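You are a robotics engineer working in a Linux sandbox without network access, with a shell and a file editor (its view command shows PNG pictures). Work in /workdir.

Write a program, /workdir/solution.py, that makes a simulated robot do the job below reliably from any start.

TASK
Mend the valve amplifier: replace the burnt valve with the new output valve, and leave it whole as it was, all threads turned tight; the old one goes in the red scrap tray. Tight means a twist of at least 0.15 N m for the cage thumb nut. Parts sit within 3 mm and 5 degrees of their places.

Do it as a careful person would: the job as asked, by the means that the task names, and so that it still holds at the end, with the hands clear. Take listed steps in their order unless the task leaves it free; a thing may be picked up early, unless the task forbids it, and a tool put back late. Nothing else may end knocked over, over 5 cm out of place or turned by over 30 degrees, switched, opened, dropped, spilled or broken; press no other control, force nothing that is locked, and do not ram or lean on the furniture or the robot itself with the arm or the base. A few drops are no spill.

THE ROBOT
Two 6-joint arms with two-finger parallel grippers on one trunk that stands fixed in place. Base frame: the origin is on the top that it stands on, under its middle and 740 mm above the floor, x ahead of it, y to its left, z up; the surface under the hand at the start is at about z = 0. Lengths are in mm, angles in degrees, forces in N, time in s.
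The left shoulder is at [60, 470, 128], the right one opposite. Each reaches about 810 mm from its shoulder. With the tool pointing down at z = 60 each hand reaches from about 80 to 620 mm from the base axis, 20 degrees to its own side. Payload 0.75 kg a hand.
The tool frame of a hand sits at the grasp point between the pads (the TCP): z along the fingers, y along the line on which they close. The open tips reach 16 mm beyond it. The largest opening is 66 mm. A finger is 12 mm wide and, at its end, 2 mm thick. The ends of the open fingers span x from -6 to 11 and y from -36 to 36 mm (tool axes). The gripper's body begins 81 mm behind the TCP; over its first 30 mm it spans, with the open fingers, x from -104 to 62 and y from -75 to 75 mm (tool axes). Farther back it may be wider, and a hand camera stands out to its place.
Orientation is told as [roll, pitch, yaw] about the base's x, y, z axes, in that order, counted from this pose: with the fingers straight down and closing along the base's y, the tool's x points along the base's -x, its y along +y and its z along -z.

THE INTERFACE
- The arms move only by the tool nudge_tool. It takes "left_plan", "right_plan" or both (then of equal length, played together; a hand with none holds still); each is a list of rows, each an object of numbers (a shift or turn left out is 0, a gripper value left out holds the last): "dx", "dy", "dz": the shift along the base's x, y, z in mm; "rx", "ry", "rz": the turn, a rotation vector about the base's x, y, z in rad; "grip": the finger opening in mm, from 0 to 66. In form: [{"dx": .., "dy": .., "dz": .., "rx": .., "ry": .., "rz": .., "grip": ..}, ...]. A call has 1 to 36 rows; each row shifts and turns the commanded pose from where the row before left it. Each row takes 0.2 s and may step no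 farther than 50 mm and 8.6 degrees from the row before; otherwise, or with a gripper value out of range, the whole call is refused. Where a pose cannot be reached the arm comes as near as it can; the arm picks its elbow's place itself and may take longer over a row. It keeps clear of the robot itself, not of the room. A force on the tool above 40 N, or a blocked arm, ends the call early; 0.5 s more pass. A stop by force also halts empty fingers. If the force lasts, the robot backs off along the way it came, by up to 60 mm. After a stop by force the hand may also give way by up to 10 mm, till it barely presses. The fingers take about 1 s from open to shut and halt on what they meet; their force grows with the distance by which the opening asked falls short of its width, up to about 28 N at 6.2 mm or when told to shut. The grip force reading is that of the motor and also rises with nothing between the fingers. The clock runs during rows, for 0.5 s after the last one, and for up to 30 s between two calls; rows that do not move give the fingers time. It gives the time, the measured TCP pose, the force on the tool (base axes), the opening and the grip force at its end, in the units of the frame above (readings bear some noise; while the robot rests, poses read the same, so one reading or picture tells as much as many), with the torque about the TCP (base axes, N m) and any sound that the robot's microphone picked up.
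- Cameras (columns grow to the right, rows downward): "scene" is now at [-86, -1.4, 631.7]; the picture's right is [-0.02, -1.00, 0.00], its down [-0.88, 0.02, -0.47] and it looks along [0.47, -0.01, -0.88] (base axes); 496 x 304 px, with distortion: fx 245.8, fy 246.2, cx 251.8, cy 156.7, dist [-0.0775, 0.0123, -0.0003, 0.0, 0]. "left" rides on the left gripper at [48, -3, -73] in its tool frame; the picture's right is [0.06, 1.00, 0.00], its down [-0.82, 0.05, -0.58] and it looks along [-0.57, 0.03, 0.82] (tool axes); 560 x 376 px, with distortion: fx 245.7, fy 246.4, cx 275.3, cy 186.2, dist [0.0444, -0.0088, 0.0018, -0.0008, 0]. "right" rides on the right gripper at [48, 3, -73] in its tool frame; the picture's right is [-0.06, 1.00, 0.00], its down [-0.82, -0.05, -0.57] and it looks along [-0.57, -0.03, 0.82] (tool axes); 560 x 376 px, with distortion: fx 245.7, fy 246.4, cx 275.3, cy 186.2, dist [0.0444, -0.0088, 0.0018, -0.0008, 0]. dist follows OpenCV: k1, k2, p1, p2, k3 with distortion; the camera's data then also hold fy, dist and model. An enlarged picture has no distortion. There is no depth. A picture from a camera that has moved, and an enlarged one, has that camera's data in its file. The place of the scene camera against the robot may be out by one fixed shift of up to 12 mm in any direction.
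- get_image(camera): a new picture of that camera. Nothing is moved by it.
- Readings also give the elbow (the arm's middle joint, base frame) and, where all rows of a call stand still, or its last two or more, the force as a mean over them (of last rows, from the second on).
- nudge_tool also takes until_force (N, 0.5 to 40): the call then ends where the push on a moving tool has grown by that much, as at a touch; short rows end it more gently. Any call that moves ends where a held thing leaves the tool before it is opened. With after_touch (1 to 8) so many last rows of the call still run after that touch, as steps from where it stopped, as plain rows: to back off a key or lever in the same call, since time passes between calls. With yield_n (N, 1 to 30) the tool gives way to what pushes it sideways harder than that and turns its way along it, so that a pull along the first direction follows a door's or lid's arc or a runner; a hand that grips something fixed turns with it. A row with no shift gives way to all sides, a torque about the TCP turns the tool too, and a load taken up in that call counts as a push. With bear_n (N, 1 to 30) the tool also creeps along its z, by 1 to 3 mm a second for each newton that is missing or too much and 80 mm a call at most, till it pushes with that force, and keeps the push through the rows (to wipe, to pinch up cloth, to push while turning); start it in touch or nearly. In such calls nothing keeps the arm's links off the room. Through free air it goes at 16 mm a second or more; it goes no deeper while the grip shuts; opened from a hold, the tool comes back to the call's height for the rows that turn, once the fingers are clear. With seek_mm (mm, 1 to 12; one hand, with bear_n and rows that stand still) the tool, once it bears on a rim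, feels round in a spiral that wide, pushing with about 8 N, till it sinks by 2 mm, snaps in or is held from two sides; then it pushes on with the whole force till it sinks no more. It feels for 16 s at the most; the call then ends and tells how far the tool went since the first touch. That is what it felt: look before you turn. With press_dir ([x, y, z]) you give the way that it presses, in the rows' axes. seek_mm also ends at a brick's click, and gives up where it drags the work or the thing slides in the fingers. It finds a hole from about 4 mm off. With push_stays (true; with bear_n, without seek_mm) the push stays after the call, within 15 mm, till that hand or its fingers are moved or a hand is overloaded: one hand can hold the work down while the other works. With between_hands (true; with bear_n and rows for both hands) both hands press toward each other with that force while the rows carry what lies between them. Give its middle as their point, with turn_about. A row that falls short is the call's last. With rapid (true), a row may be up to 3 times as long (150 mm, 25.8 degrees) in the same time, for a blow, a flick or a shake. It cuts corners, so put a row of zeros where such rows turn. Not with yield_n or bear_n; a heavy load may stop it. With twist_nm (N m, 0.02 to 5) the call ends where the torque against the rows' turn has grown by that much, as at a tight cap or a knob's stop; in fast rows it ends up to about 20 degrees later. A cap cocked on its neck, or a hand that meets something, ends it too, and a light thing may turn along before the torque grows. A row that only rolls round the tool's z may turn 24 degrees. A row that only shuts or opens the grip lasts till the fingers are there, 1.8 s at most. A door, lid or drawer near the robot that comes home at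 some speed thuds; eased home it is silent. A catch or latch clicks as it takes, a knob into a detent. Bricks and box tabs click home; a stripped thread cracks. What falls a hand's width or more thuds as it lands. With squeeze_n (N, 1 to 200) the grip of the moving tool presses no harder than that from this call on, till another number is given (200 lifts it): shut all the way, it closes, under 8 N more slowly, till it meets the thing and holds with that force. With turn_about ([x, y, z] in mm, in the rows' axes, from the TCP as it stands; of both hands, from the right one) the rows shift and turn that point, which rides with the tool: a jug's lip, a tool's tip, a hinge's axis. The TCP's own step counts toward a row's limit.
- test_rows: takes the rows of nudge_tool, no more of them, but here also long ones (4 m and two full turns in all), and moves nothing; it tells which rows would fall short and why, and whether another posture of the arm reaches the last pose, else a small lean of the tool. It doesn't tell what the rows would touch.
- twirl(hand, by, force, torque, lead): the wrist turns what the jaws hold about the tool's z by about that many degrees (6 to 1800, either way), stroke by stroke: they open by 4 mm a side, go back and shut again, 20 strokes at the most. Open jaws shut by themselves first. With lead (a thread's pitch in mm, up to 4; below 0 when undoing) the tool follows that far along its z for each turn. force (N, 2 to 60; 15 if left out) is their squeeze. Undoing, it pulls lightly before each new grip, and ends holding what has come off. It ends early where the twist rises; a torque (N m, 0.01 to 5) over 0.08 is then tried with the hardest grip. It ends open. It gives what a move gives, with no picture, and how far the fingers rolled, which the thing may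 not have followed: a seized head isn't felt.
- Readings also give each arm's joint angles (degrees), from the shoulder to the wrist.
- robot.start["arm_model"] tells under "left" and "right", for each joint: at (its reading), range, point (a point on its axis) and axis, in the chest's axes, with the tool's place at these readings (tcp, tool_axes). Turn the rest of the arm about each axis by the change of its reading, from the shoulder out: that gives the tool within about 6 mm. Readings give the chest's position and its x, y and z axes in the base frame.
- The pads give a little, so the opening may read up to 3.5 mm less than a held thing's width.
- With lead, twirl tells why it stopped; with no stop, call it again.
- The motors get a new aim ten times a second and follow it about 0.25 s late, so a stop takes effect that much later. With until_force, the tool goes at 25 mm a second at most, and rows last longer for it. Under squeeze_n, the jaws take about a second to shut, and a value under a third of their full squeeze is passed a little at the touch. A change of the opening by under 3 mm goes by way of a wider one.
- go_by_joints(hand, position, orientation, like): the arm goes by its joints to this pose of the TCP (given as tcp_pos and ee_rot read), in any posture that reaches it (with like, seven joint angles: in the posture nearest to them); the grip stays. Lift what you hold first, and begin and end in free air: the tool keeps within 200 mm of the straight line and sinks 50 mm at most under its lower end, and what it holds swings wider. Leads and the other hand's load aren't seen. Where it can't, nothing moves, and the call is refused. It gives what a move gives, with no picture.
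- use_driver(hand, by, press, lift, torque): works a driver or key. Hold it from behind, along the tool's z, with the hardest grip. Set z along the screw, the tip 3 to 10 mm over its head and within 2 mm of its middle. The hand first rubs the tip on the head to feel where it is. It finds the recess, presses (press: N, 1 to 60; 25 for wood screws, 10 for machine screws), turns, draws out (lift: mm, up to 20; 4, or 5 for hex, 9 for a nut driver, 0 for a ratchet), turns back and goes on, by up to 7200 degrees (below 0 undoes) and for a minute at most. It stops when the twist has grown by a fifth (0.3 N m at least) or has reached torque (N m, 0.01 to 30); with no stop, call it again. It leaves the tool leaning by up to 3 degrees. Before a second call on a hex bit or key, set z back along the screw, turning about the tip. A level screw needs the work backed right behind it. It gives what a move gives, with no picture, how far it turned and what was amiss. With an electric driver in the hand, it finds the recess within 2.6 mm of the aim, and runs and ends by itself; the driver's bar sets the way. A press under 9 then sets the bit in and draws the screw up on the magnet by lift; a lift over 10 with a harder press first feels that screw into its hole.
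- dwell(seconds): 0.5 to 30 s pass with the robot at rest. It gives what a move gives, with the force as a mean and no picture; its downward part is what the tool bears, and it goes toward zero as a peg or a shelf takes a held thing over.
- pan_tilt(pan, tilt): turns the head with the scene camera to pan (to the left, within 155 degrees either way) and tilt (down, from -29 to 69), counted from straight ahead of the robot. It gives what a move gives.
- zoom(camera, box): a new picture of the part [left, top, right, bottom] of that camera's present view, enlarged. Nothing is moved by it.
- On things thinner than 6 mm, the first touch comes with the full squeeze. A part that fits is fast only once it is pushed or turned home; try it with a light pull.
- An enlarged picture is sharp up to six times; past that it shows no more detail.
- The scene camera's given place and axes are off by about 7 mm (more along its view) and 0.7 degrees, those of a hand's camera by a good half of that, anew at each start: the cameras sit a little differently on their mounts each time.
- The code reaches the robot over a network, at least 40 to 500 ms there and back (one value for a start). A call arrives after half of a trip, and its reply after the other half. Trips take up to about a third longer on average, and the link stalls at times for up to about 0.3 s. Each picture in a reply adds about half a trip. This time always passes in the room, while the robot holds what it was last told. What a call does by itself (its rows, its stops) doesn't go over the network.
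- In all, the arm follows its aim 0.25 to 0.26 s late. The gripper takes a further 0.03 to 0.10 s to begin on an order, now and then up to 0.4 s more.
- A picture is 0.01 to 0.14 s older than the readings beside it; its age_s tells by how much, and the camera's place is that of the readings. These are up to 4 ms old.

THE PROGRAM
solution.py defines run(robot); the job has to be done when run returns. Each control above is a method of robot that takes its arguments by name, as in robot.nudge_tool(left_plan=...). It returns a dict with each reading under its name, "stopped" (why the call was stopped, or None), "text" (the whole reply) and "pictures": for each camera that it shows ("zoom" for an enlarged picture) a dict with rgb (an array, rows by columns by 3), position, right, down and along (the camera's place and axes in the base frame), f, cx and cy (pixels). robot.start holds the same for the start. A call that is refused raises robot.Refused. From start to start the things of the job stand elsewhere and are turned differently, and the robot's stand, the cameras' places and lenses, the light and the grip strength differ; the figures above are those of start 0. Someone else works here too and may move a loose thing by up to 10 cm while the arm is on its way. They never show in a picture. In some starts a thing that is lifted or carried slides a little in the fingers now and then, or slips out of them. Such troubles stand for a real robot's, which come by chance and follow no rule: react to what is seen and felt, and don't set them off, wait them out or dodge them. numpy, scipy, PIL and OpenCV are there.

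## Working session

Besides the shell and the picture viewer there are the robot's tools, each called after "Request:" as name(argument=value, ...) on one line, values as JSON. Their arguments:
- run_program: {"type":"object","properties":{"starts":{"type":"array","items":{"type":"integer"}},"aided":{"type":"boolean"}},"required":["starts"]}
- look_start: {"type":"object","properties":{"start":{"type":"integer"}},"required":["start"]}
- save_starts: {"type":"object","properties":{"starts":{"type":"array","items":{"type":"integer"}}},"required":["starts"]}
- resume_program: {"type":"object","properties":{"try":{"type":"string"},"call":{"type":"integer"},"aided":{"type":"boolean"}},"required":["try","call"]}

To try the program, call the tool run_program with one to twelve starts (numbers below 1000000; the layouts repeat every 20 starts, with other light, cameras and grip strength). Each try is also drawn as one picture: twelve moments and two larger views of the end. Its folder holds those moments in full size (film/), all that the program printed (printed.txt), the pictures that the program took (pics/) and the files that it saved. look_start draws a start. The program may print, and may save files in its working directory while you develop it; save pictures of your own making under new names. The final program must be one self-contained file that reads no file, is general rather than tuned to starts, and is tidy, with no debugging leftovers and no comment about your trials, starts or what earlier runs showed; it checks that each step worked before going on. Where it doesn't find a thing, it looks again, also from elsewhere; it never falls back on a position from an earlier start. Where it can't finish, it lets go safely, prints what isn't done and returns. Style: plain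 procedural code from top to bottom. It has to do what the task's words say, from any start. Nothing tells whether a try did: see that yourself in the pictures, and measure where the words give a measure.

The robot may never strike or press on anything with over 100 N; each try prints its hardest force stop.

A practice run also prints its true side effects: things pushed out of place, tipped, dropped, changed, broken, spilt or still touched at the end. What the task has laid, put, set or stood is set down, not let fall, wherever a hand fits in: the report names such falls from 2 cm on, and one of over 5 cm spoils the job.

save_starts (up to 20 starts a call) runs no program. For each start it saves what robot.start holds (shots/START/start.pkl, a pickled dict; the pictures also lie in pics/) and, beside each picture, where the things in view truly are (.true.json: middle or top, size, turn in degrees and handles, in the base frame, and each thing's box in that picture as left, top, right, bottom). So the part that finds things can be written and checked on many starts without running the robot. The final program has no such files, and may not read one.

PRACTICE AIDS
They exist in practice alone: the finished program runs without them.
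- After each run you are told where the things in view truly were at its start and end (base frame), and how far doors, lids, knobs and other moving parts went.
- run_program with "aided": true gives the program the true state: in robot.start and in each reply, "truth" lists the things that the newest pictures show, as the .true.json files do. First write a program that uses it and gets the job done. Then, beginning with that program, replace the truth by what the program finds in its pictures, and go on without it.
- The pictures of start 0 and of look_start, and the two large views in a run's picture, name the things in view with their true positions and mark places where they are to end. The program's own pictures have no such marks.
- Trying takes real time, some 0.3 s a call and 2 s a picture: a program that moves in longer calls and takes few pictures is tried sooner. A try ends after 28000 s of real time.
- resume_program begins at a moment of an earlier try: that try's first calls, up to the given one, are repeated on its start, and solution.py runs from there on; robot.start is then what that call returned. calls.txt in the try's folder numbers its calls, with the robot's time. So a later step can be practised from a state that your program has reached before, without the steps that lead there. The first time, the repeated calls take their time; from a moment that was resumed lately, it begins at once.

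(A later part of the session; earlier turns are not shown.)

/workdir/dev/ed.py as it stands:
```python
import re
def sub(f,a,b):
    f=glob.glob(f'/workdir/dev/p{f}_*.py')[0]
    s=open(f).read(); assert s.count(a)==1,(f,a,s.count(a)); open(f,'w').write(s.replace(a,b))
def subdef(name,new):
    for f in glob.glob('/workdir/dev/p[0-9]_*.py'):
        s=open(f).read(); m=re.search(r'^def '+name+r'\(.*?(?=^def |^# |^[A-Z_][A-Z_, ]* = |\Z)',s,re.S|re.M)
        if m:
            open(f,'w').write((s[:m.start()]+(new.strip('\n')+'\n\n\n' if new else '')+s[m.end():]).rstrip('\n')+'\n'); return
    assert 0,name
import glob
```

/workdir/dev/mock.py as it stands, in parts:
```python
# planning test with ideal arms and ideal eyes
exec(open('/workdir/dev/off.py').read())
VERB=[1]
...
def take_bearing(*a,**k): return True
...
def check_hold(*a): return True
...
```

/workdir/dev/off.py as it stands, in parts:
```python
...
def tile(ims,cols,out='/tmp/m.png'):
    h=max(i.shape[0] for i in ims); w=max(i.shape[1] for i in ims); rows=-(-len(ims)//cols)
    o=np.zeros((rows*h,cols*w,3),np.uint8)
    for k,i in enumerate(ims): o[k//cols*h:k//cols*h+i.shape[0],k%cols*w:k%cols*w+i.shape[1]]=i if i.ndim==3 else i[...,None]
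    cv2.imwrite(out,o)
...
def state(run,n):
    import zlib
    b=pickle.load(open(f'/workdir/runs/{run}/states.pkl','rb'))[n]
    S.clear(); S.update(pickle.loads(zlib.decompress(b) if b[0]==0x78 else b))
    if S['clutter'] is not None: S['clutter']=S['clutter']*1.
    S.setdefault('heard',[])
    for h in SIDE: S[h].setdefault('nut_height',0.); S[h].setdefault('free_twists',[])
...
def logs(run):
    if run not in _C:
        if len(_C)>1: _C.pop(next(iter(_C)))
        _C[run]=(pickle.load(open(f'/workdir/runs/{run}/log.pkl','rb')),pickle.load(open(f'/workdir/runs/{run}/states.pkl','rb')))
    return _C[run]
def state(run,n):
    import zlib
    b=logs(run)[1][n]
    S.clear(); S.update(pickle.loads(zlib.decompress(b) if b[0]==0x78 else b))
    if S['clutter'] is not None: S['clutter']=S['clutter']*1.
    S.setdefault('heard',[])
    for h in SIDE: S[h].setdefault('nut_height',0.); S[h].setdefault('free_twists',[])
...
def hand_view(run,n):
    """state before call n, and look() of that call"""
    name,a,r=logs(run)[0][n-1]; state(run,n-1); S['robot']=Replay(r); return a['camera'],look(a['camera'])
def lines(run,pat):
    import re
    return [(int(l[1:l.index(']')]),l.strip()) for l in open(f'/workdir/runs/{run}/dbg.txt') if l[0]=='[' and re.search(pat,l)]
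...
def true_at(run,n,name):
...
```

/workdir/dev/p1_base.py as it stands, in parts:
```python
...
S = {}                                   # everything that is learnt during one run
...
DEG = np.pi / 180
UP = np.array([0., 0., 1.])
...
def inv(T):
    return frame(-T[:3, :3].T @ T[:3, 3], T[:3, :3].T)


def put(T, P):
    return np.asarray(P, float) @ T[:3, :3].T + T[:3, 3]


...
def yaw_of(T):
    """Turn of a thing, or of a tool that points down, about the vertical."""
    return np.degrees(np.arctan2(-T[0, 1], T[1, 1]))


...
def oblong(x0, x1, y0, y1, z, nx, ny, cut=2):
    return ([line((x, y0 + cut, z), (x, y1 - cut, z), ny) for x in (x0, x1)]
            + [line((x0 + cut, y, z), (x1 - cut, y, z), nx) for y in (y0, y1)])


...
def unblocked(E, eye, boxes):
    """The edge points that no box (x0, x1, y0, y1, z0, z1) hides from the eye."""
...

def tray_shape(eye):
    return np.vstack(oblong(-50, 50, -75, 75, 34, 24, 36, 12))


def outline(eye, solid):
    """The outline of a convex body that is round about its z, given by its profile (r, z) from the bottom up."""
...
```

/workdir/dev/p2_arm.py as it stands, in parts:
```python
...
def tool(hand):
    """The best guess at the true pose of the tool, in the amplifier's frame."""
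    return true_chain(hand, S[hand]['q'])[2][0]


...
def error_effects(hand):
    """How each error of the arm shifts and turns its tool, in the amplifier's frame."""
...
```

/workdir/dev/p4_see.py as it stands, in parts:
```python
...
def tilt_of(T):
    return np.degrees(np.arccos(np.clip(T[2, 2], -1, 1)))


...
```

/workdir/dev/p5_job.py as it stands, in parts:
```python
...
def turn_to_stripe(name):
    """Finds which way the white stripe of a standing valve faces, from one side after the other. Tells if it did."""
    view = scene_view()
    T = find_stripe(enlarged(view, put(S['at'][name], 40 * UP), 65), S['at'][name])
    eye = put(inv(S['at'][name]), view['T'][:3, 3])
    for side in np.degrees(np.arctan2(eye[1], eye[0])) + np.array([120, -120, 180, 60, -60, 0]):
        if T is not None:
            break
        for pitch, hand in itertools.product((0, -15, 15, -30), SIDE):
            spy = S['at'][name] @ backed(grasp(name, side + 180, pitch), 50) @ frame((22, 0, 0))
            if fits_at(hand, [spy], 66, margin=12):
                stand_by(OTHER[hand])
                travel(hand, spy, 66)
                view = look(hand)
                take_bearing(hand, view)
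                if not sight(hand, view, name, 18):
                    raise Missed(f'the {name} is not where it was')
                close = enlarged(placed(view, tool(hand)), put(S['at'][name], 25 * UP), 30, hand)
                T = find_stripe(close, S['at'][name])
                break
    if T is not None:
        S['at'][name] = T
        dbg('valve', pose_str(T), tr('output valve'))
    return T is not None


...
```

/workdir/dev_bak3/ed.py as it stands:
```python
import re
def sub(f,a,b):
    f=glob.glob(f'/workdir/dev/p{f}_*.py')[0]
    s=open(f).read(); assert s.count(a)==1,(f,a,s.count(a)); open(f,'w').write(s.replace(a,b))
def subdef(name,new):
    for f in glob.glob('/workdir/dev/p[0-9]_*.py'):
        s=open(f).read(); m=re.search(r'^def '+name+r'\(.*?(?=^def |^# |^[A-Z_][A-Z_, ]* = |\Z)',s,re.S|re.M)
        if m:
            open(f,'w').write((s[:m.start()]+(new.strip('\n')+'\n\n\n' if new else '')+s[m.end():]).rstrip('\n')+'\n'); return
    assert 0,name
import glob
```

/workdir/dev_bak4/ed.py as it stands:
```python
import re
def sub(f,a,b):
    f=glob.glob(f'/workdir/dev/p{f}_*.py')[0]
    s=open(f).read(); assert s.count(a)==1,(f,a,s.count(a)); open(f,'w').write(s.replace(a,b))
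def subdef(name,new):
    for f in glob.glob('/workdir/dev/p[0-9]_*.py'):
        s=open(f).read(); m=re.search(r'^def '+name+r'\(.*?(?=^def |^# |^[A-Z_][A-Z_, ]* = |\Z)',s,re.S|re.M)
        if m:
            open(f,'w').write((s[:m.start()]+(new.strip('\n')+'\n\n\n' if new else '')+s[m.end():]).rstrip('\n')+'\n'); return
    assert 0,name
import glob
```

```bash
cd /workdir; cat > /tmp/e.py <<'E'
exec(open('/workdir/dev/ed.py').read())
subdef('tray_shape','''
def tray_shape(eye):
    E = oblong(-49.7, 49.7, -74.7, 74.7, 34, 24, 36, 12) + oblong(-50, 50, -75, 75, 0, 16, 24, 12)
    return unblocked(np.vstack(E), eye, [(-50, 50, -75, 75, 0, 34)])
''')
E
python3 /tmp/e.py; cat > /tmp/a.py <<'E'
exec(open('/workdir/dev/off.py').read())
def dbg_fit(*a): global F; F=a[3]
for run in sys.argv[1:]:
    mine=None; last=-99
    for n,l in lines(run,'hold (new|burnt) valve')[:14]:
        h,v=hand_view(run,n); old=S[h]['hold']; name=S[h]['held']
        if n-last<22 and mine is not None: S[h]['hold']=mine
        last=n
        check_hold(h,v); mine=S[h]['hold']
        T=tool(h)@mine; G=inv(mine)
        tt=true_at(run,n,'output valve' if 'new' in name else name); mid=put(T,43*UP)
        tt=min(tt,key=lambda t:np.linalg.norm(t[0]-mid))
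        print(run[4:],n,name[:5],f"old {l.split('score')[1][:5]} new {F['score']:.2f} n {F['count']}",'pad in valve',put(G,(1.5,0,8)),'pitch %.1f'%np.degrees(np.arctan2(mine[0,2],-mine[2,2])),'| mid-true',mid-tt[0],'tilt %.1f'%tilt_of(T),tt[2],'yaw %.1f'%(yaw_of(T)-90),tt[1])
E
python3 /tmp/a.py 024_start1 024_start3 024_start4 024_start5 024_start13
```

```text
start1 120 burnt old  0.50 new 0.70 n 122 pad in valve [ 0.01  3.09 69.32] pitch -10.0 | mid-true [0.09 0.86 0.89] tilt 0.6 0 yaw -89.7 -90.0
start1 123 burnt old  0.54 new 0.77 n 122 pad in valve [ 0.01  2.48 70.69] pitch -8.0 | mid-true [1.94 0.47 2.05] tilt 37.8 38 yaw 88.3 76.0
start1 279 burnt old  0.53 new 0.57 n 123 pad in valve [-0.1   1.22 70.21] pitch -20.6 | mid-true [-83.67 332.48  97.42] tilt 0.2 92 yaw -90.1 -10.0
start1 284 burnt old  0.61 new 0.69 n 123 pad in valve [-0.05  0.99 70.63] pitch -20.6 | mid-true [ 6.29 10.04 61.58] tilt 49.3 92 yaw 87.7 -10.0
start1 330 new v old  0.69 new 0.67 n 186 pad in valve [-0.11 -1.22 63.52] pitch -1.6 | mid-true [-1.12 -0.23  1.95] tilt 0.8 1 yaw -36.1 -36.0
start1 332 new v old  0.63 new 0.66 n 186 pad in valve [-0.08 -1.29 63.51] pitch -1.6 | mid-true [-0.45  0.52  1.45] tilt 0.5 0 yaw -89.9 -90.0
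start1 339 new v old  0.65 new 0.67 n 192 pad in valve [-0.08 -1.19 63.65] pitch -1.7 | mid-true [-0.51 -0.3   0.57] tilt 0.3 0 yaw -90.0 -90.0
start1 347 new v old  0.66 new 0.66 n 186 pad in valve [-0.03 -1.02 63.77] pitch -1.6 | mid-true [-0.59 -0.03 -0.05] tilt 0.2 0 yaw -90.2 -90.0
start3 137 burnt old  0.60 new 0.73 n 102 pad in valve [ 0.06  0.13 64.85] pitch 0.2 | mid-true [0.44 0.47 0.43] tilt 0.5 1 yaw -90.0 -90.0
start3 140 burnt old  0.77 new 0.92 n 102 pad in valve [ 0.03  0.22 65.  ] pitch 0.3 | mid-true [2.38 1.51 1.4 ] tilt 29.4 30 yaw -89.2 -89.0
start3 506 new v old  0.62 new 0.62 n 183 pad in valve [-0.05  0.17 66.62] pitch 0.2 | mid-true [-0.19  1.12  0.53] tilt 0.6 0 yaw -216.7 144.0
start3 508 new v old  0.65 new 0.68 n 184 pad in valve [ 0.01  0.09 66.94] pitch 0.1 | mid-true [-0.26  0.96  0.04] tilt 0.2 0 yaw -90.1 -80.0
start3 514 new v old  0.65 new 0.66 n 184 pad in valve [ 0.03  0.14 67.09] pitch 0.1 | mid-true [-0.64 -0.42 -0.15] tilt 0.5 1 yaw -90.0 -79.0
start3 521 new v old  0.62 new 0.66 n 189 pad in valve [ 0.04  0.08 66.93] pitch -0.9 | mid-true [-0.44 -0.04  0.41] tilt 1.6 2 yaw -89.9 -79.0
start3 525 new v old  0.64 new 0.67 n 189 pad in valve [ 0.04  0.1  66.96] pitch -0.9 | mid-true [-0.3   0.02  0.34] tilt 0.4 1 yaw -89.9 -79.0
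start3 530 new v old  0.64 new 0.68 n 195 pad in valve [ 0.05 -0.1  66.73] pitch -1.3 | mid-true [-0.46  0.6  -0.23] tilt 0.7 1 yaw -89.8 -79.0
start3 535 new v old  0.61 new 0.67 n 194 pad in valve [-0.    0.04 66.8 ] pitch -1.5 | mid-true [ 0.2  -0.49  0.68] tilt 0.5 1 yaw -85.0 -74.0
start3 542 new v old  0.60 new 0.66 n 198 pad in valve [ 0.02  0.26 66.99] pitch -3.0 | mid-true [-0.16  0.08 -0.51] tilt 1.9 2 yaw -89.7 -79.0
start3 546 new v old  0.60 new 0.66 n 198 pad in valve [-0.    0.31 67.03] pitch -3.1 | mid-true [-0.74  0.47 -0.33] tilt 0.6 1 yaw -94.8 -84.0
start3 551 new v old  0.63 new 0.67 n 198 pad in valve [ 0.01  0.24 66.94] pitch -3.0 | mid-true [-0.52 -0.14 -0.13] tilt 0.3 1 yaw -89.8 -79.0
start3 558 new v old  0.64 new 0.68 n 202 pad in valve [ 0.03  0.34 67.07] pitch -3.1 | mid-true [ 0.5 -0.1 -0.2] tilt 0.8 1 yaw -90.1 -79.0
start3 568 new v old  0.65 new 0.70 n 206 pad in valve [ 0.02  0.19 66.75] pitch -4.8 | mid-true [ 0.18 -0.07 -0.26] tilt 2.1 2 yaw -90.0 -79.0
start4 132 burnt old  0.49 new 0.63 n 121 pad in valve [-0.01  1.1  67.51] pitch -23.0 | mid-true [0.31 0.41 0.03] tilt 2.5 3 yaw -89.8 -90.0
start4 136 burnt old  0.52 new 0.90 n 121 pad in valve [ 0.03  1.23 67.49] pitch -22.7 | mid-true [-0.02 -0.51  1.53] tilt 52.6 53 yaw 87.3 87.0
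start4 212 new v old  0.64 new 0.65 n 185 pad in valve [-0.04 -0.48 67.94] pitch 0.0 | mid-true [-0.42 -0.38  0.8 ] tilt 0.1 0 yaw -81.8 -83.0
start4 214 new v old  0.73 new 0.64 n 186 pad in valve [-0.07 -0.5  67.86] pitch 0.0 | mid-true [-0.35  0.59  0.17] tilt 0.3 1 yaw -89.9 -92.0
start4 216 new v old  0.72 new 0.60 n 188 pad in valve [-0.06 -0.31 68.13] pitch -0.5 | mid-true [-0.03 -0.47 -0.41] tilt 6.4 6 yaw -89.7 -91.0
start4 221 new v old  0.68 new 0.62 n 196 pad in valve [-0.03 -0.45 67.88] pitch -1.5 | mid-true [-0.33  0.49 -0.59] tilt 7.0 7 yaw -90.0 -92.0
start4 229 new v old  0.64 new 0.59 n 199 pad in valve [-0.03 -0.17 68.08] pitch -3.2 | mid-true [0.38 0.06 0.04] tilt 8.4 8 yaw -89.9 -92.0
start4 233 new v old  0.66 new 0.64 n 199 pad in valve [-0.05 -0.41 67.76] pitch -3.0 | mid-true [-0.02  0.1   0.33] tilt 7.9 8 yaw -84.9 -87.0
start4 241 new v old  0.60 new 0.59 n 204 pad in valve [-0.1  -0.73 67.41] pitch -4.4 | mid-true [0.23 0.01 0.61] tilt 8.2 9 yaw -90.0 -92.0
start4 252 new v old  0.60 new 0.63 n 215 pad in valve [-0.15 -0.57 67.37] pitch -6.2 | mid-true [-0.29  0.24  0.42] tilt 9.7 10 yaw -90.2 -92.0
start4 257 new v old  0.59 new 0.63 n 216 pad in valve [-0.16 -0.52 67.4 ] pitch -6.4 | mid-true [ 0.1  -0.6   0.55] tilt 8.6 9 yaw -90.0 -92.0
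start4 262 new v old  0.60 new 0.65 n 220 pad in valve [-0.11 -0.2  67.69] pitch -9.6 | mid-true [-0.22  0.18  0.37] tilt 11.8 12 yaw -89.9 -92.0
start4 266 new v old  0.60 new 0.67 n 220 pad in valve [-0.04 -0.07 67.76] pitch -9.9 | mid-true [-0.06 -0.16  0.34] tilt 7.0 7 yaw -89.9 -92.0
start4 271 new v old  0.61 new 0.68 n 221 pad in valve [-0.06 -0.31 67.42] pitch -10.5 | mid-true [ 0.29 -0.5   0.27] tilt 7.1 8 yaw -89.9 -92.0
start5 135 burnt old  0.63 new 0.74 n 94 pad in valve [ 0.03  0.39 61.82] pitch 0.0 | mid-true [-0.26  0.18  0.47] tilt 0.2 1 yaw -90.0 -90.0
start5 138 burnt old  0.69 new 0.87 n 93 pad in valve [-0.    0.39 61.78] pitch 0.3 | mid-true [-1.85 -1.5   1.49] tilt 28.6 29 yaw -90.8 -91.0
start5 306 new v old  0.66 new 0.55 n 182 pad in valve [-0.24 -1.12 65.08] pitch -2.2 | mid-true [-0.82  1.92  0.95] tilt 0.2 1 yaw -190.5 174.0
start5 309 new v old  0.66 new 0.55 n 184 pad in valve [-0.06 -1.11 64.87] pitch -2.1 | mid-true [-0.16  0.67 -0.61] tilt 6.0 7 yaw -90.0 -85.0
start5 316 new v old  0.64 new 0.56 n 192 pad in valve [ 0.06 -0.97 65.11] pitch -2.1 | mid-true [0.62 0.37 0.13] tilt 6.0 6 yaw -90.1 -85.0
start5 325 new v old  0.64 new 0.56 n 186 pad in valve [ 0.12 -1.01 65.01] pitch -2.1 | mid-true [0.19 0.61 0.72] tilt 5.5 6 yaw -89.9 -85.0
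start5 332 new v old  0.64 new 0.56 n 186 pad in valve [ 0.11 -1.03 64.95] pitch -2.1 | mid-true [ 0.05 -0.02 -0.  ] tilt 6.4 7 yaw -89.9 -85.0
start5 339 new v old  0.67 new 0.54 n 190 pad in valve [ 0.13 -0.94 65.13] pitch -2.2 | mid-true [-0.44 -0.15  0.1 ] tilt 5.6 6 yaw -84.9 -80.0
start5 347 new v old  0.67 new 0.55 n 186 pad in valve [ 0.12 -0.98 65.07] pitch -2.2 | mid-true [-0.37  0.53  0.33] tilt 5.9 6 yaw -89.8 -85.0
start5 353 new v old  0.65 new 0.54 n 186 pad in valve [ 0.11 -1.01 64.92] pitch -2.2 | mid-true [ 0.16 -0.28 -0.06] tilt 5.8 6 yaw -95.0 -90.0
start5 360 new v old  0.66 new 0.56 n 185 pad in valve [ 0.12 -1.   65.04] pitch -2.1 | mid-true [-0.56  0.04  0.59] tilt 6.0 6 yaw -90.0 -85.0
start5 371 new v old  0.67 new 0.56 n 185 pad in valve [ 0.13 -0.9  65.19] pitch -2.2 | mid-true [-0.14 -0.54 -0.34] tilt 6.0 6 yaw -90.0 -85.0
start5 380 new v old  0.64 new 0.56 n 185 pad in valve [ 0.12 -0.92 65.12] pitch -2.2 | mid-true [ 0.03 -0.3   0.32] tilt 6.3 7 yaw -89.8 -85.0
start5 385 new v old  0.67 new 0.58 n 185 pad in valve [ 0.12 -1.03 65.09] pitch -2.1 | mid-true [-0.21  0.11 -0.2 ] tilt 5.7 6 yaw -85.0 -80.0
start13 136 burnt old  0.50 new 0.73 n 117 pad in valve [-0.05 -0.28 64.36] pitch -19.6 | mid-true [-0.44  0.36  0.48] tilt 0.2 0 yaw -89.7 -90.0
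start13 140 burnt old  0.57 new 0.90 n 117 pad in valve [-0.05 -0.03 64.08] pitch -19.1 | mid-true [1.22 0.97 1.7 ] tilt 42.2 42 yaw 89.6 90.0
start13 214 new v old  0.54 new 0.62 n 231 pad in valve [ 0.17  0.6  64.08] pitch -20.3 | mid-true [-1.07 -0.29 -0.38] tilt 0.7 1 yaw 72.4 74.0
start13 216 new v old  0.66 new 0.60 n 230 pad in valve [ 0.31  1.22 63.79] pitch -20.3 | mid-true [-0.48  0.51 -0.3 ] tilt 0.5 1 yaw -89.6 -90.0
start13 223 new v old  0.61 new 0.62 n 230 pad in valve [ 0.23  1.14 63.91] pitch -20.3 | mid-true [ 0.11  0.72 -0.04] tilt 8.5 9 yaw -89.9 -90.0
start13 227 new v old  0.58 new 0.57 n 229 pad in valve [ 0.62  2.04 63.44] pitch -19.1 | mid-true [0.   0.26 0.89] tilt 8.8 10 yaw -89.8 -90.0
start13 236 new v old  0.61 new 0.62 n 229 pad in valve [ 0.29  1.18 63.85] pitch -20.2 | mid-true [0.05 0.56 0.77] tilt 8.4 9 yaw -89.8 -90.0
start13 243 new v old  0.59 new 0.56 n 229 pad in valve [ 0.62  2.07 63.38] pitch -19.1 | mid-true [-0.33 -0.4   0.49] tilt 9.1 11 yaw -89.7 -90.0
start13 254 new v old  0.58 new 0.55 n 229 pad in valve [ 0.64  1.96 63.49] pitch -19.3 | mid-true [-0.07  0.45  0.3 ] tilt 8.7 10 yaw -89.7 -90.0
start13 261 new v old  0.60 new 0.58 n 229 pad in valve [ 0.53  1.99 63.37] pitch -19.7 | mid-true [-0.49  0.31  1.01] tilt 1.8 1 yaw -84.8 -85.0
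start13 268 new v old  0.65 new 0.54 n 230 pad in valve [ 0.33  1.23 63.61] pitch -18.5 | mid-true [ 0.25  1.18 -0.49] tilt 2.7 2 yaw -89.6 -91.0
```

```bash
cd /workdir; sed -n '/STEP taking the cage/,/TROUBLE/p' runs/024_start8/dbg.txt | cut -c1-200; grep -B8 -m2 "TROUBLE putting the thumb" runs/024_start1/dbg.txt | cut -c1-200; cat runs/024_start*/dbg.txt | grep bearing | awk '{print $5, $7}' > /tmp/b.txt; ls runs/024_start8/f008*; ls runs/024_start1/f046*; rm -f /tmp/m.png; python3 - <<'E'
import cv2,glob,numpy as np
exec(open('/workdir/dev/off.py').read())
tile([cv2.imread(f) for f in sorted(glob.glob('/workdir/runs/024_start8/f008[5-8]_bear*'))+sorted(glob.glob('/workdir/runs/024_start1/f046[0-9]_bear*'))[-3:]],2)
E
```

```text
[81] STEP taking the cage off 259.20
[83] tray at [ 104. -280.    0.] score 0.82 n 120 x [-2.03 -2.81 -0.13] [-0.98  2.23 -0.63]
[84] new valve at [-196. -240.    0.] score 0.64 n 129 x [ 0.11 -1.18 -0.07] [-0.44  0.14 -0.  ]
[85] left nut at [-24. 216.   0.] score 0.69 n 95 x [ 0.12 -0.47  0.02] [ 0.05 -0.03 -0.  ]
[86] right nut at [ -84. -188.    0.] score 0.60 n 82 x [ 0.51  0.02 -0.  ] [ 0.06  0.1  -0.  ]
[86] survey {'tray': '[  90.05 -273.16   -0.12] tilt [-0.96  2.23] yaw -0.6', 'new valve': '[-198.47 -234.75   -0.07] tilt [-0.44  0.14] yaw 0.0', 'left nut': '[-27.94 211.47   0.02] tilt [ 0.05 -0.03
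[86] take cage left [  0.    0.  149.5] tilt [0. 0.] yaw -90.0
[86] travel left 0 [[-0.0, 0.0, 206.0]] ends [92.11 38.96]
[88] bearing left score 0.33 n 200 x [0.04 0.32 0.04] [ 0.13 -0.01  0.04]
[88] TROUBLE taking the cage off the amplifier is not where it was
[461] pull right t 869.00 [ -89.87 -183.34   29.54] tilt [0.11 0.11] yaw 89.8 F [-1.2, -1.1, -6.4] T [0.08, -0.08, -0.01] gap 22.60 gf 33.00 q6 -15.30
[463] hold right nut score 0.87 n 36 x [-0.3   0.07 -0.02] [ 0.01  0.   -0.  ]
[463] travel right 3 [[-47.0, -146.0, 106.0], [-1.0, -120.0, 106.0]] ends [16.67 11.66]
[465] bearing right score 0.51 n 91 x [-0.33  0.46 -0.02] [-0.04  0.03 -0.02]
[465] hold right nut score 0.59 n 37 x [-0.05 -0.1  -0.01] [-0.02 -0.   -0.  ]
[468] settled right 3 0.40 [-0.09  0.27  0.99  0.19 -0.17 -0.09]
[469] bearing right score 0.48 n 74 x [ 0.03  0.12 -0.01] [-0.02 -0.   -0.01]
[469] bearing right score 0.48 n 74 x [ 0.03  0.13 -0.01] [-0.02 -0.   -0.01]
[469] TROUBLE putting the thumb nuts on the amplifier is not where it was
[471] travel right 0 [[-1.0, -121.0, 106.0]] ends [ 7.87 11.73]
[473] bearing right score 0.48 n 80 x [ 0.08  0.34 -0.  ] [-0.03  0.    0.01]
[473] bearing right score 0.48 n 81 x [0.07 0.34 0.04] [-0.03  0.01  0.  ]
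[473] TROUBLE putting the thumb nuts on the amplifier is not where it was
runs/024_start8/f0083_tray0.jpg
runs/024_start8/f0084_new_valve0.jpg
runs/024_start8/f0085_left_nut0.jpg
runs/024_start8/f0086_right_nut0.jpg
runs/024_start8/f0088_bearing_left0.jpg
runs/024_start1/f0463_hold_right_nut0.jpg
runs/024_start1/f0465_bearing_right0.jpg
runs/024_start1/f0465_hold_right_nut0.jpg
runs/024_start1/f0469_bearing_right0.jpg
```

View /tmp/m.png

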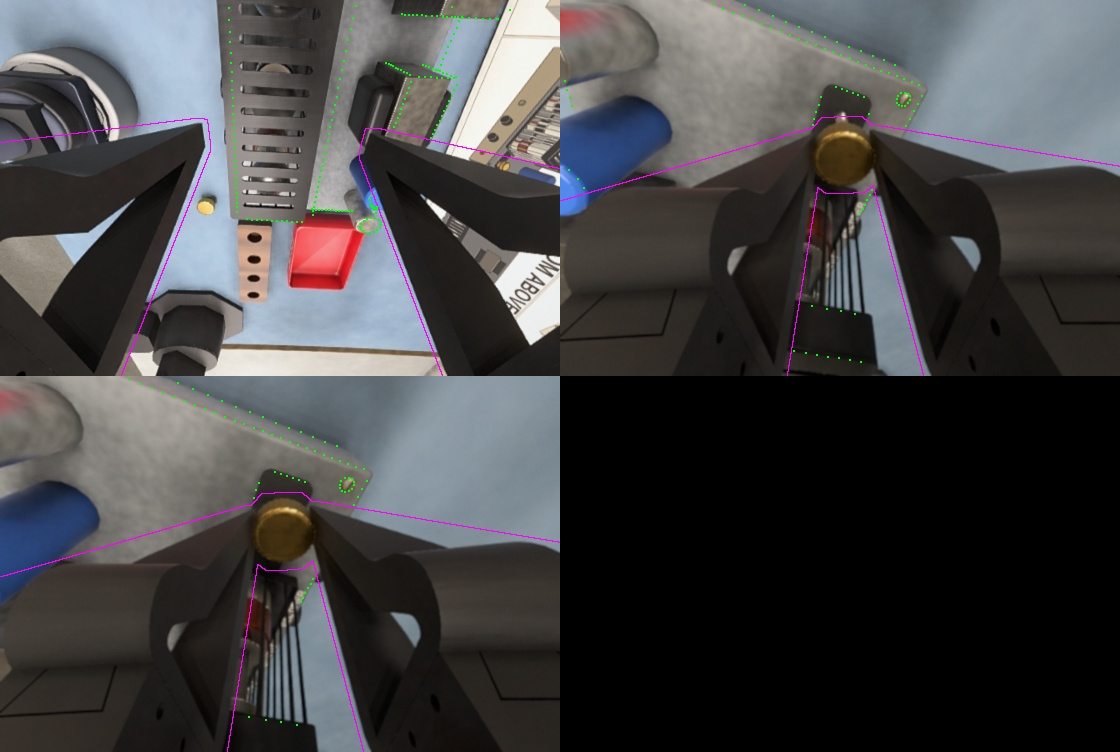

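```bash
cd /workdir; cat > /tmp/a.py <<'E'
exec(open('/workdir/dev/off.py').read())
run='024_start8'; L=logs(run)[0]; last=None
for n,(name,a,r) in enumerate(L[:110],1):
    t=[(x['centre'],x['yaw'],x['tilt']) for x in r.get('truth',[]) if x['name']=='valve cage']
    if t and t!=last: print(n,name,t); last=t
E
python3 /tmp/a.py; sed -n '/STEP undoing/,/STEP taking/p' runs/024_start8/dbg.txt | grep -v "^\[[0-9]*\] strokes" | cut -c1-220 | tail -32; grep -i "side eff" -A3 runs/024_start8/*.txt | head
```

```text
1 dwell [([202.0, 50.0, 104.0], -90.0, 0)]
[17] STEP undoing the thumb nuts 22.00
[17] travel left 0 [[-0.0, 121.0, 141.0]] ends [87.91 30.72]
[19] bearing left score 0.73 n 280 x [ 0.84 -0.44  1.22] [-0.    0.02 -0.  ]
[25] settled left 5 1.00 [-0.65  0.67 -0.49  0.17  0.13  0.08]
[26] bearing left score 0.63 n 191 x [0.07 0.14 0.3 ] [-0.05  0.03 -0.07]
[27] settled left 1 0.56 [-0.18 -0.34  1.82 -0.29 -0.01 -0.02]
[28] settled left 0 0.63 [-0.32  0.48 -1.47 -0.13  0.01  0.  ]
[28] travel right 0 [[-0.0, -121.0, 141.0]] ends [103.07  30.74]
[30] bearing right score 0.64 n 223 x [2.5  0.12 0.29] [ 0.12  0.07 -0.25]
[32] settled right 2 0.36 [ 0.27  0.16  0.61 -0.06 -0.04  0.1 ]
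[33] bearing right score 0.62 n 180 x [-0.15  0.16 -0.3 ] [ 0.08 -0.04  0.02]
[33] settled right 0 0.38 [ 0.1   0.05 -1.76  0.08 -0.08  0.11]
[34] settled right 0 0.71 [-0.56  0.33  1.22  0.16 -0.07  0.07]
[53] pulled left t 190.60 [  1.5  120.21  95.08] tilt [-0.26 -0.4 ] yaw -68.1 F [-0.6, 0.4, -3.9] T [-0.07, -0.01, 0.02] gap 22.20 gf 30.30 q6 -3.20
[54] travel left 5 [[1.0, 192.0, 103.0], [-23.0, 211.0, 43.0]] ends [12.25 20.  ]
[56] bearing left score 0.39 n 41 x [-0.46 -0.32  0.21] [ 0.    0.   -0.03]
[56] hold left nut score 0.78 n 33 x [-0.17 -0.   -0.  ] [0.   0.03 0.  ]
[57] settled left 1 0.16 [ 0.08  0.13  0.   -0.03 -0.05 -0.12]
[60] touched left -8 [-0.58  1.31  1.12  0.26  0.07 -0.11] [-3.2, 5.5, 26.6]
[63] travel left 0 [[80.0, 290.0, 260.0]] ends [16.72 93.91]
[68] pulled right t 230.50 [  -0.13 -121.03   87.25] tilt [-0.23  0.18] yaw 111.5 F [-1.8, -5.6, -20.6] T [0.24, 0.03, 0.02] gap 22.60 gf 30.00 q6 -45.40
[71] pulled right t 239.10 [  -0.37 -118.19   95.62] tilt [0.42 0.13] yaw 111.6 F [0.2, 0.2, -4.1] T [0.05, -0.03, 0.03] gap 22.60 gf 30.20 q6 -45.60
[72] travel right 3 [[-47.0, -147.0, 103.0], [-89.0, -187.0, 43.0]] ends [ 9.24 20.  ]
[74] bearing right score 0.00 n 0 x [0. 0. 0.] [0. 0. 0.]
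[74] hold right nut score 0.64 n 42 x [ 0.34 -0.02 -0.01] [-0.07  0.03 -0.  ]
[75] settled right 1 1.12 [ 0.56  0.87 -0.66  0.18 -0.12 -0.1 ]
[77] touched right -5 [-0.47 -0.03 -0.03 -0.06  0.12 -0.11] [0.0, -4.7, 19.0]
[80] travel right 0 [[71.0, -390.0, 260.0]] ends [ 15.58 103.98]
[81] STEP taking the cage off 259.20
```

```bash
cd /workdir; cat > /tmp/a.py <<'E'
exec(open('/workdir/dev/off.py').read())
import copy
def dbg_fit(*a): global F; F=a[3]
for run in sys.argv[1:]:
    seen=set()
    for n,l in lines(run,'bearing'):
        sc=float(l.split('score')[1].split()[0]); cnt=int(l.split(' n ')[1].split()[0])
        if n in seen or sc>0.56 or cnt<30 or n>560: continue
        seen.add(n)
        if len(seen)>8: break
        h,v=hand_view(run,n); H=copy.deepcopy(S[h]); take_bearing(h,v); a=F; S[h]=H; t=time.time()
        J=error_effects(h); cov=J@H['cov']@J.T
        take_bearing(h,v,True); b=F
        print(run[4:],n,h,H['held'],tool(h)[:3,3].round(),f"narrow {a['score']:.2f} n {a['count']}",a['x'][:3],f"wide {b['score']:.2f}",b['x'][:3],b['x'][3:]/DEG,'sd',np.sqrt(np.diag(cov))[:3],f'{time.time()-t:.1f}s')
E
python3 /tmp/a.py 024_start8 024_start1 024_start2 024_start13 024_start4 024_start15 024_start5
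```

```text
start8 56 left left nut [-27. 209.  43.] narrow 0.39 n 41 [-0.46 -0.32  0.21] wide 0.60 [3.67 0.73 0.93] [-0.1  -0.09  0.2 ] sd [2.02 0.83 0.86] 1.0s
start8 88 left None [  5.  -1. 209.] narrow 0.33 n 200 [0.04 0.32 0.04] wide 0.83 [-5.48  0.36 -0.41] [ 0.09 -0.11  0.02] sd [2.9  1.33 1.88] 1.0s
start8 108 left None [  5.   0. 207.] narrow 0.31 n 197 [0.4  0.56 0.01] wide 0.83 [-5.45  0.6  -0.22] [ 0.1  -0.13  0.02] sd [3.53 2.12 2.81] 1.0s
start8 128 left None [  4.   0. 207.] narrow 0.32 n 197 [0.29 0.39 0.08] wide 0.83 [-5.53  0.4  -0.33] [ 0.09 -0.19  0.02] sd [4.02 2.65 3.4 ] 1.1s
start8 148 left None [  6.  -0. 206.] narrow 0.32 n 198 [-0.04  0.45  0.38] wide 0.83 [-5.46  0.53 -0.21] [ 0.1  -0.16  0.01] sd [4.45 3.08 3.91] 1.1s
start8 168 left None [  6.  -1. 206.] narrow 0.33 n 199 [-0.5   0.38  0.49] wide 0.84 [-5.59  0.36 -0.39] [ 0.13 -0.17  0.04] sd [4.85 3.46 4.35] 1.1s
start8 188 left None [  5.   1. 207.] narrow 0.32 n 200 [-0.12  0.43  0.28] wide 0.84 [-5.69  0.33 -0.35] [ 0.12 -0.17  0.02] sd [5.19 3.8  4.74] 1.1s
start8 208 left None [  6.  -2. 206.] narrow 0.34 n 198 [-0.43  0.91  0.54] wide 0.83 [-5.54  0.76 -0.25] [ 0.15 -0.18  0.06] sd [5.56 4.12 5.12] 1.0s
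start1 27 right None [   0. -120.  110.] narrow 0.54 n 188 [-0.12 -0.07 -0.23] wide 0.54 [-0.11 -0.07 -0.26] [ 0.06 -0.03  0.  ] sd [0.34 0.42 0.3 ] 1.2s
start1 160 right None [ -59. -261.  198.] narrow 0.49 n 166 [ 0.38 -0.3   0.31] wide 0.50 [ 0.07 -0.22  0.27] [0.11 0.01 0.02] sd [1.96 1.54 2.43] 1.0s
start1 200 right None [-130. -220.  199.] narrow 0.56 n 138 [ 0.55 -0.45 -0.23] wide 0.56 [ 0.55 -0.45 -0.23] [-0.01 -0.01 -0.09] sd [1.46 1.84 1.76] 1.0s
start1 465 right right nut [  -1. -120.  106.] narrow 0.51 n 91 [-0.33  0.46 -0.02] wide 0.51 [-0.35  0.46 -0.03] [-0.04  0.03 -0.02] sd [1.07 1.22 1.21] 1.0s
start1 469 right right nut [  -1. -121.   96.] narrow 0.48 n 74 [ 0.03  0.12 -0.01] wide 0.48 [ 0.03  0.12 -0.01] [-0.02 -0.   -0.01] sd [0.37 0.35 0.19] 1.0s
start1 473 right right nut [  -1. -120.  103.] narrow 0.48 n 80 [ 0.08  0.34 -0.  ] wide 0.48 [0.07 0.34 0.  ] [-0.03  0.    0.01] sd [0.53 0.51 0.43] 1.0s
start1 477 right right nut [  -1. -119.  105.] narrow 0.49 n 91 [0.16 0.2  0.2 ] wide 0.50 [0.15 0.21 0.21] [-0.04 -0.01 -0.01] sd [0.61 0.59 0.52] 1.0s
start1 481 right right nut [  -1. -121.   97.] narrow 0.47 n 76 [-0.08 -0.01 -0.02] wide 0.47 [-0.08 -0.01 -0.02] [-0.02 -0.01 -0.02] sd [0.35 0.3  0.16] 1.1s
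start13 413 left None [ -1. 120. 112.] narrow 0.56 n 205 [ 0.09 -0.01  0.36] wide 0.56 [ 0.09 -0.01  0.36] [-0.03  0.01 -0.01] sd [0.25 0.27 0.24] 1.1s
start4 27 left None [  0. 120. 108.] narrow 0.56 n 182 [-0.05  0.22 -0.16] wide 0.58 [-0.41  0.33  0.08] [-0.04  0.05 -0.13] sd [0.36 0.44 0.33] 1.1s
start4 407 left None [ -71. -128.  118.] narrow 0.47 n 30 [-0.47  0.01  0.25] wide 0.64 [-1.2  -0.01  0.63] [0.06 0.03 0.07] sd [0.61 0.84 1.16] 1.1s
start4 468 left None [ -70. -127.  120.] narrow 0.42 n 31 [-0.56  0.02  0.28] wide 0.65 [-1.36 -0.    0.68] [0.06 0.04 0.06] sd [0.57 0.8  1.08] 1.0s
start15 33 right None [   0. -121.  108.] narrow 0.55 n 179 [ 0.07  0.27 -0.13] wide 0.55 [ 0.08  0.27 -0.13] [ 0.06 -0.04  0.01] sd [0.35 0.44 0.3 ] 1.1s
```

```bash
cd /workdir; awk -F'[][]' '$2>=660 && $2<=692' runs/024_start4/dbg.txt | cut -c1-420; python3 - <<'E'
exec(open('/workdir/dev/off.py').read())
L=logs('024_start4')[0]
for n in range(679,693):
    name,a,r=L[n-1]; state('024_start4',n)
    print(n,name,{k:(len(v),v[0]) if isinstance(v,list) else v for k,v in a.items()},'q',S['right']['q']/DEG,'aim',S['right']['aim']/DEG,r.get('right_joint angles'))
E
```

```text
[660] burnt valve at [-160.  -84.    0.] score 0.34 n 126 x [0.41 0.33 0.04] [ 0.07  0.01 -0.12]
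[661] burnt valve at [ -16. -364.    0.] score 0.26 n 138 x [-0.25  0.76 -0.03] [-0.02  0.04  1.15]
[662] burnt valve at [ -40. -252.    0.] score 0.23 n 131 x [-0.15  0.76 -0.03] [ 0.03 -0.13 -0.  ]
[663] burnt valve at [-100.  512.    0.] score 0.18 n 137 x [-0.7   0.16 -0.01] [-0.    0.    0.03]
[664] burnt valve at [-32. 108.  56.] score 0.27 n 137 x [0.31 0.59 0.03] [-0.12 -0.07 -1.35]
[665] new valve at [-176. -136.    0.] score 0.54 n 138 x [-0.51  0.02  0.03] [-0.09 -0.03  1.97]
[665] survey {'tray': '[  89.87 -275.23   -0.58] tilt [0.33 2.52] yaw 0.1', 'left nut': '[-24.81 213.19   0.08] tilt [-0.11  0.05] yaw 0.0', 'right nut': '[ -86.71 -189.41   -0.03] tilt [0.14 0.01] yaw -0.0', 'cage': '[ 56.83 341.77   0.15] tilt [0.46 0.16] yaw 0.4', 'new valve': '[-149.56 -121.31   17.63] tilt [-77.76  41.34] yaw -118.0'} unseen ['burnt valve']
[665] rearrange new valve right [-149.56 -121.31   17.63] tilt [-77.76  41.34] yaw -118.0 tool [-182.98 -184.1    21.69] tilt [ 44.14 -23.49] yaw 62.0 to [-104. -124.    0.] tilt [0. 0.] yaw 150.1 [ -98.4  -127.23   70.95] tilt [20.97 36.32] yaw -30.0
[665] travel right 0 [[-207.0, -229.0, 64.0]] ends [118.49  46.89]
[667] bearing right score 0.71 n 150 x [1.05 0.06 1.16] [-0.43 -0.21 -0.05]
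[667] sight new valve score 0.71 n 126 x [-1.87 -0.12 -2.49] [-0.42  0.24 -0.46]
[668] settled right 1 1.02 [ 0.07 -1.   -0.25 -0.05  0.18  0.05]
[669] bearing right score 0.72 n 167 x [ 0.73  0.49 -0.96] [ 0.02 -0.26 -0.09]
[669] sight new valve score 0.67 n 123 x [-0.18 -0.22  0.75] [-0.41  0.23 -0.06]
[673] settled right 4 0.38 [ 0.31  0.2  -0.33 -0.08 -0.11  0.01]
[674] settled right 0 1.18 [-0.97  0.61  1.38 -0.16 -0.06  0.11]
[675] shut right t 1022.10 [-184.26 -184.29   18.52] tilt [ 43.08 -23.65] yaw 61.0 F [0.2, -3.1, 1.2] T [0.06, -0.04, 0.02] gap 27.10 gf 32.70 q6 137.40
[676]    >> nudge_tool right hand out of reach, approached as far as the arm can: row 2 (row 2: the arm would meet the robot's body; short by 4.0 mm and 0.0 degrees) | STOPPED None
[676] pull right t 1023.20 [-183.9  -183.81   18.8 ] tilt [ 42.93 -23.7 ] yaw 61.1 F [-2.3, -0.7, -5.4] T [-0.12, -0.01, -0.18] gap 27.10 gf 32.70 q6 136.70
[677]    >> nudge_tool right hand out of reach, approached as far as the arm can: row 3 (row 3: the arm would meet the robot's body; short by 6.0 mm and 1.0 degrees) | STOPPED None
[677] pull right t 1024.40 [-184.4  -183.65   20.08] tilt [ 43.35 -23.98] yaw 61.1 F [0.4, 1.1, -4.1] T [-0.24, 0.23, 0.07] gap 27.10 gf 32.30 q6 137.20
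[678]    >> nudge_tool right hand out of reach, approached as far as the arm can: row 2 (row 2: the arm would meet the robot's body; short by 10.0 mm and 2.0 degrees) | STOPPED None
[678] pull right t 1025.30 [-184.39 -183.73   20.08] tilt [ 43.38 -23.94] yaw 61.2 F [-2.7, 0.9, -0.5] T [-0.18, 0.04, -0.06] gap 27.10 gf 32.90 q6 137.20
[679]    >> nudge_tool right hand out of reach, approached as far as the arm can: row 2 (row 2: the arm would meet the robot's body; short by 11.0 mm and 2.0 degrees) | STOPPED None
[679] pull right t 1026.30 [-184.35 -183.62   20.1 ] tilt [ 43.52 -23.89] yaw 61.1 F [0.1, -1.9, -0.9] T [-0.06, 0.14, 0.04] gap 27.10 gf 32.90 q6 137.50
[680]    >> nudge_tool right hand out of reach, approached as far as the arm can: row 2 (row 2: the arm would meet the robot's body; short by 19.0 mm and 3.0 degrees) | STOPPED None
[680] pull right t 1027.40 [-184.17 -182.17   19.59] tilt [ 43.87 -23.29] yaw 61.2 F [-0.8, -1.5, 0.0] T [0.11, -0.06, -0.08] gap 27.10 gf 33.00 q6 138.80
[681]    >> nudge_tool stopped in row 2 (right hand): the force on the tool passed its limit at 44 N (the readings are from after the stop); the commanded pose is now the measured one | STOPPED stopped in row 2 (right hand): the force on the tool passed its limit at 44 N (the readings are from after the stop); the commanded pose is now the measured one
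[681] TROUBLE fitting the new valve stopped in row 2 (right hand): the force on the tool passed its limit at 44 N (the readings are from after the stop); the commanded pose is now the measured one
[683] travel right 57 [[-114.0, -182.0, 158.0], [57.0, -87.0, 193.0], [-5.0, -0.0, 158.0]] ends [-1.84 15.41]
[684]    >> nudge_tool right hand out of reach, approached as far as the arm can: row 1 (row 1: the arm would meet the robot's body; short by 5.0 mm and 0.0 degrees) | STOPPED None
[685]    >> nudge_tool right hand out of reach, approached as far as the arm can: row 1 (row 1: the arm would meet the robot's body; short by 5.0 mm and 4.0 degrees) | STOPPED None
[686] bearing right score 0.38 n 72 x [ 0.11  0.09 -0.01] [-0.02  0.05 -0.  ]
[686] bearing right score 0.39 n 72 x [0.16 0.07 0.  ] [-0.03  0.06 -0.02]
[686] TROUBLE fitting the new valve the amplifier is not where it was
[688] travel right 57 [[-114.0, -182.0, 158.0], [57.0, -87.0, 193.0], [-5.0, -0.0, 158.0]] ends [-1.79 15.4 ]
[688] TROUBLE fitting the new valve row 1 steps farther than a row can; nothing moved
[690] travel right 57 [[-114.0, -182.0, 158.0], [57.0, -87.0, 193.0], [-5.0, -0.0, 158.0]] ends [-1.44 15.4 ]
[690] TROUBLE fitting the new valve row 1 steps farther than a row can; nothing moved
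[692] travel right 57 [[-114.0, -182.0, 158.0], [57.0, -87.0, 193.0], [-5.0, -0.0, 158.0]] ends [-1.4 15.4]
[692] TROUBLE fitting the new valve row 1 steps farther than a row can; nothing moved
[692] travel right 14 [[-156.0, -224.0, 126.0], [-100.0, -126.0, 91.0]] ends [-1.4 20. ]
[692] TROUBLE letting go row 1 steps farther than a row can; nothing moved
[692] travel right 14 [[-156.0, -224.0, 126.0], [-100.0, -126.0, 91.0]] ends [-1.4 20. ]
[692] TROUBLE letting go row 1 steps farther than a row can; nothing moved
[692] travel right 14 [[-156.0, -224.0, 126.0], [-100.0, -126.0, 91.0]] ends [-1.4 20. ]
[692] TROUBLE letting go row 1 steps farther than a row can; nothing moved
679 nudge_tool {'right_plan': (3, {'dx': 0.175049, 'dy': -2.8654838, 'dz': -6.8345056, 'rx': -0.0141732, 'ry': 0.009218, 'rz': -0.0087376})} q [115.6   13.94 135.32 -98.5   37.55 137.72] aim [ 115.13   10.55  133.69 -102.58   39.89  135.22] [115.5, 14.0, 0.0, 135.2, -98.5, 37.4, 137.5]
680 nudge_tool {'right_plan': (3, {'dx': -0.6075939, 'dy': -2.405157, 'dz': -8.2845567, 'rx': -0.0170533, 'ry': 0.0221326, 'rz': -0.0158769})} q [115.25  14.03 135.36 -99.59  37.07 138.96] aim [ 115.13   10.06  132.89 -104.74   40.94  135.22] [115.2, 14.2, 0.0, 135.2, -99.5, 37.0, 138.8]
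681 nudge_tool {'right_plan': (2, {'dx': 1.3929818, 'dy': -12.3584404, 'dz': -25.3333732, 'rx': -0.0654276, 'ry': 0.0511751, 'rz': -0.0357497})} q [115.01  14.11 134.94 -98.23  36.5  140.34] aim [114.92  13.37 134.46 -98.41  36.64 140.06] [114.9, 14.2, 0.0, 134.8, -98.3, 36.4, 140.3]
682 nudge_tool {'left_plan': (1, {'dx': -0.6895094, 'dy': 0.5004063, 'dz': -0.3109028, 'rx': 1.37e-05, 'ry': 2.68e-05, 'rz': -1.3e-06})} q [115.01  14.11 134.94 -98.23  36.5  140.34] aim [114.92  13.37 134.46 -98.41  36.64 140.06] [114.9, 14.2, 0.0, 134.8, -98.3, 36.4, 140.3]
683 nudge_tool {'left_plan': (1, {'dx': 0.0, 'dy': 0.0, 'dz': 0.0, 'rx': 0.0, 'ry': 0.0, 'rz': 0.0, 'grip': 66.0}), 'squeeze_n': 200} q [115.02  14.1  134.96 -98.23  36.51 140.36] aim [114.92  13.37 134.46 -98.41  36.64 140.06] [114.9, 14.2, 0.0, 134.8, -98.3, 36.4, 140.3]
684 nudge_tool {'right_plan': (36, {'dx': 1.6805913, 'dy': 3.7099789, 'dz': 7.1273303, 'rx': 0.0108062, 'ry': 0.002901, 'rz': -0.0040022})} q [115.07  14.13 134.92 -97.93  36.62 139.69] aim [ 86.92  23.    81.58 -69.48  61.59  -8.94] [114.9, 14.2, 0.0, 134.8, -97.9, 36.4, 139.6]
685 nudge_tool {'right_plan': (18, {'dx': -0.4823969, 'dy': 6.2441454, 'dz': 0.8463018, 'rx': -0.0707745, 'ry': -0.0175282, 'rz': 0.0043933})} q [115.04  14.12 134.94 -98.01  36.6  139.8 ] aim [ 91.01  54.3   24.24 -46.52  96.92 -96.52] [114.9, 14.2, 0.0, 134.8, -97.8, 36.4, 139.5]
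686 get_image {'camera': 'right'} q [114.97  14.07 134.9  -97.96  36.54 139.68] aim [ 91.01  54.3   24.24 -46.52  96.92 -96.52] None
687 nudge_tool {'left_plan': (1, {'dx': -0.1958654, 'dy': 0.0998827, 'dz': -0.2122335, 'rx': 0.000628, 'ry': 0.0024029, 'rz': 9.55e-05})} q [114.99  14.07 134.84 -97.69  36.52 139.56] aim [ 91.01  54.3   24.24 -46.52  96.92 -96.52] [114.9, 14.2, 0.0, 134.7, -97.7, 36.4, 139.5]
688 nudge_tool {'left_plan': (1, {'dx': 0.0, 'dy': 0.0, 'dz': 0.0, 'rx': 0.0, 'ry': 0.0, 'rz': 0.0, 'grip': 66.0}), 'squeeze_n': 200} q [114.99  14.08 134.82 -97.68  36.51 139.55] aim [ 91.01  54.3   24.24 -46.52  96.92 -96.52] [114.9, 14.2, 0.0, 134.7, -97.7, 36.4, 139.5]
689 nudge_tool {'left_plan': (1, {'dx': -0.2008207, 'dy': 0.3027356, 'dz': 0.088967, 'rx': 0.0015125, 'ry': 0.0009143, 'rz': 2.13e-05})} q [115.02  14.11 134.8  -97.76  36.61 139.64] aim [ 91.01  54.3   24.24 -46.52  96.92 -96.52] [114.9, 14.2, 0.0, 134.7, -97.7, 36.4, 139.5]
690 nudge_tool {'left_plan': (1, {'dx': 0.0, 'dy': 0.0, 'dz': 0.0, 'rx': 0.0, 'ry': 0.0, 'rz': 0.0, 'grip': 66.0}), 'squeeze_n': 200} q [115.01  14.1  134.78 -97.73  36.6  139.59] aim [ 91.01  54.3   24.24 -46.52  96.92 -96.52] [114.9, 14.2, 0.0, 134.7, -97.7, 36.4, 139.5]
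691 nudge_tool {'left_plan': (1, {'dx': -0.0987034, 'dy': 0.1001689, 'dz': -0.0017959, 'rx': 3.6e-06, 'ry': 4.4e-06, 'rz': 3e-07})} q [114.96  14.05 134.75 -97.59  36.47 139.46] aim [ 91.01  54.3   24.24 -46.52  96.92 -96.52] [114.9, 14.2, 0.0, 134.6, -97.7, 36.4, 139.4]
692 nudge_tool {'left_plan': (1, {'dx': 0.0, 'dy': 0.0, 'dz': 0.0, 'rx': 0.0, 'ry': 0.0, 'rz': 0.0, 'grip': 66.0}), 'squeeze_n': 200} q [114.96  14.05 134.75 -97.59  36.47 139.46] aim [ 91.01  54.3   24.24 -46.52  96.92 -96.52] [114.9, 14.2, 0.0, 134.6, -97.6, 36.4, 139.4]
```

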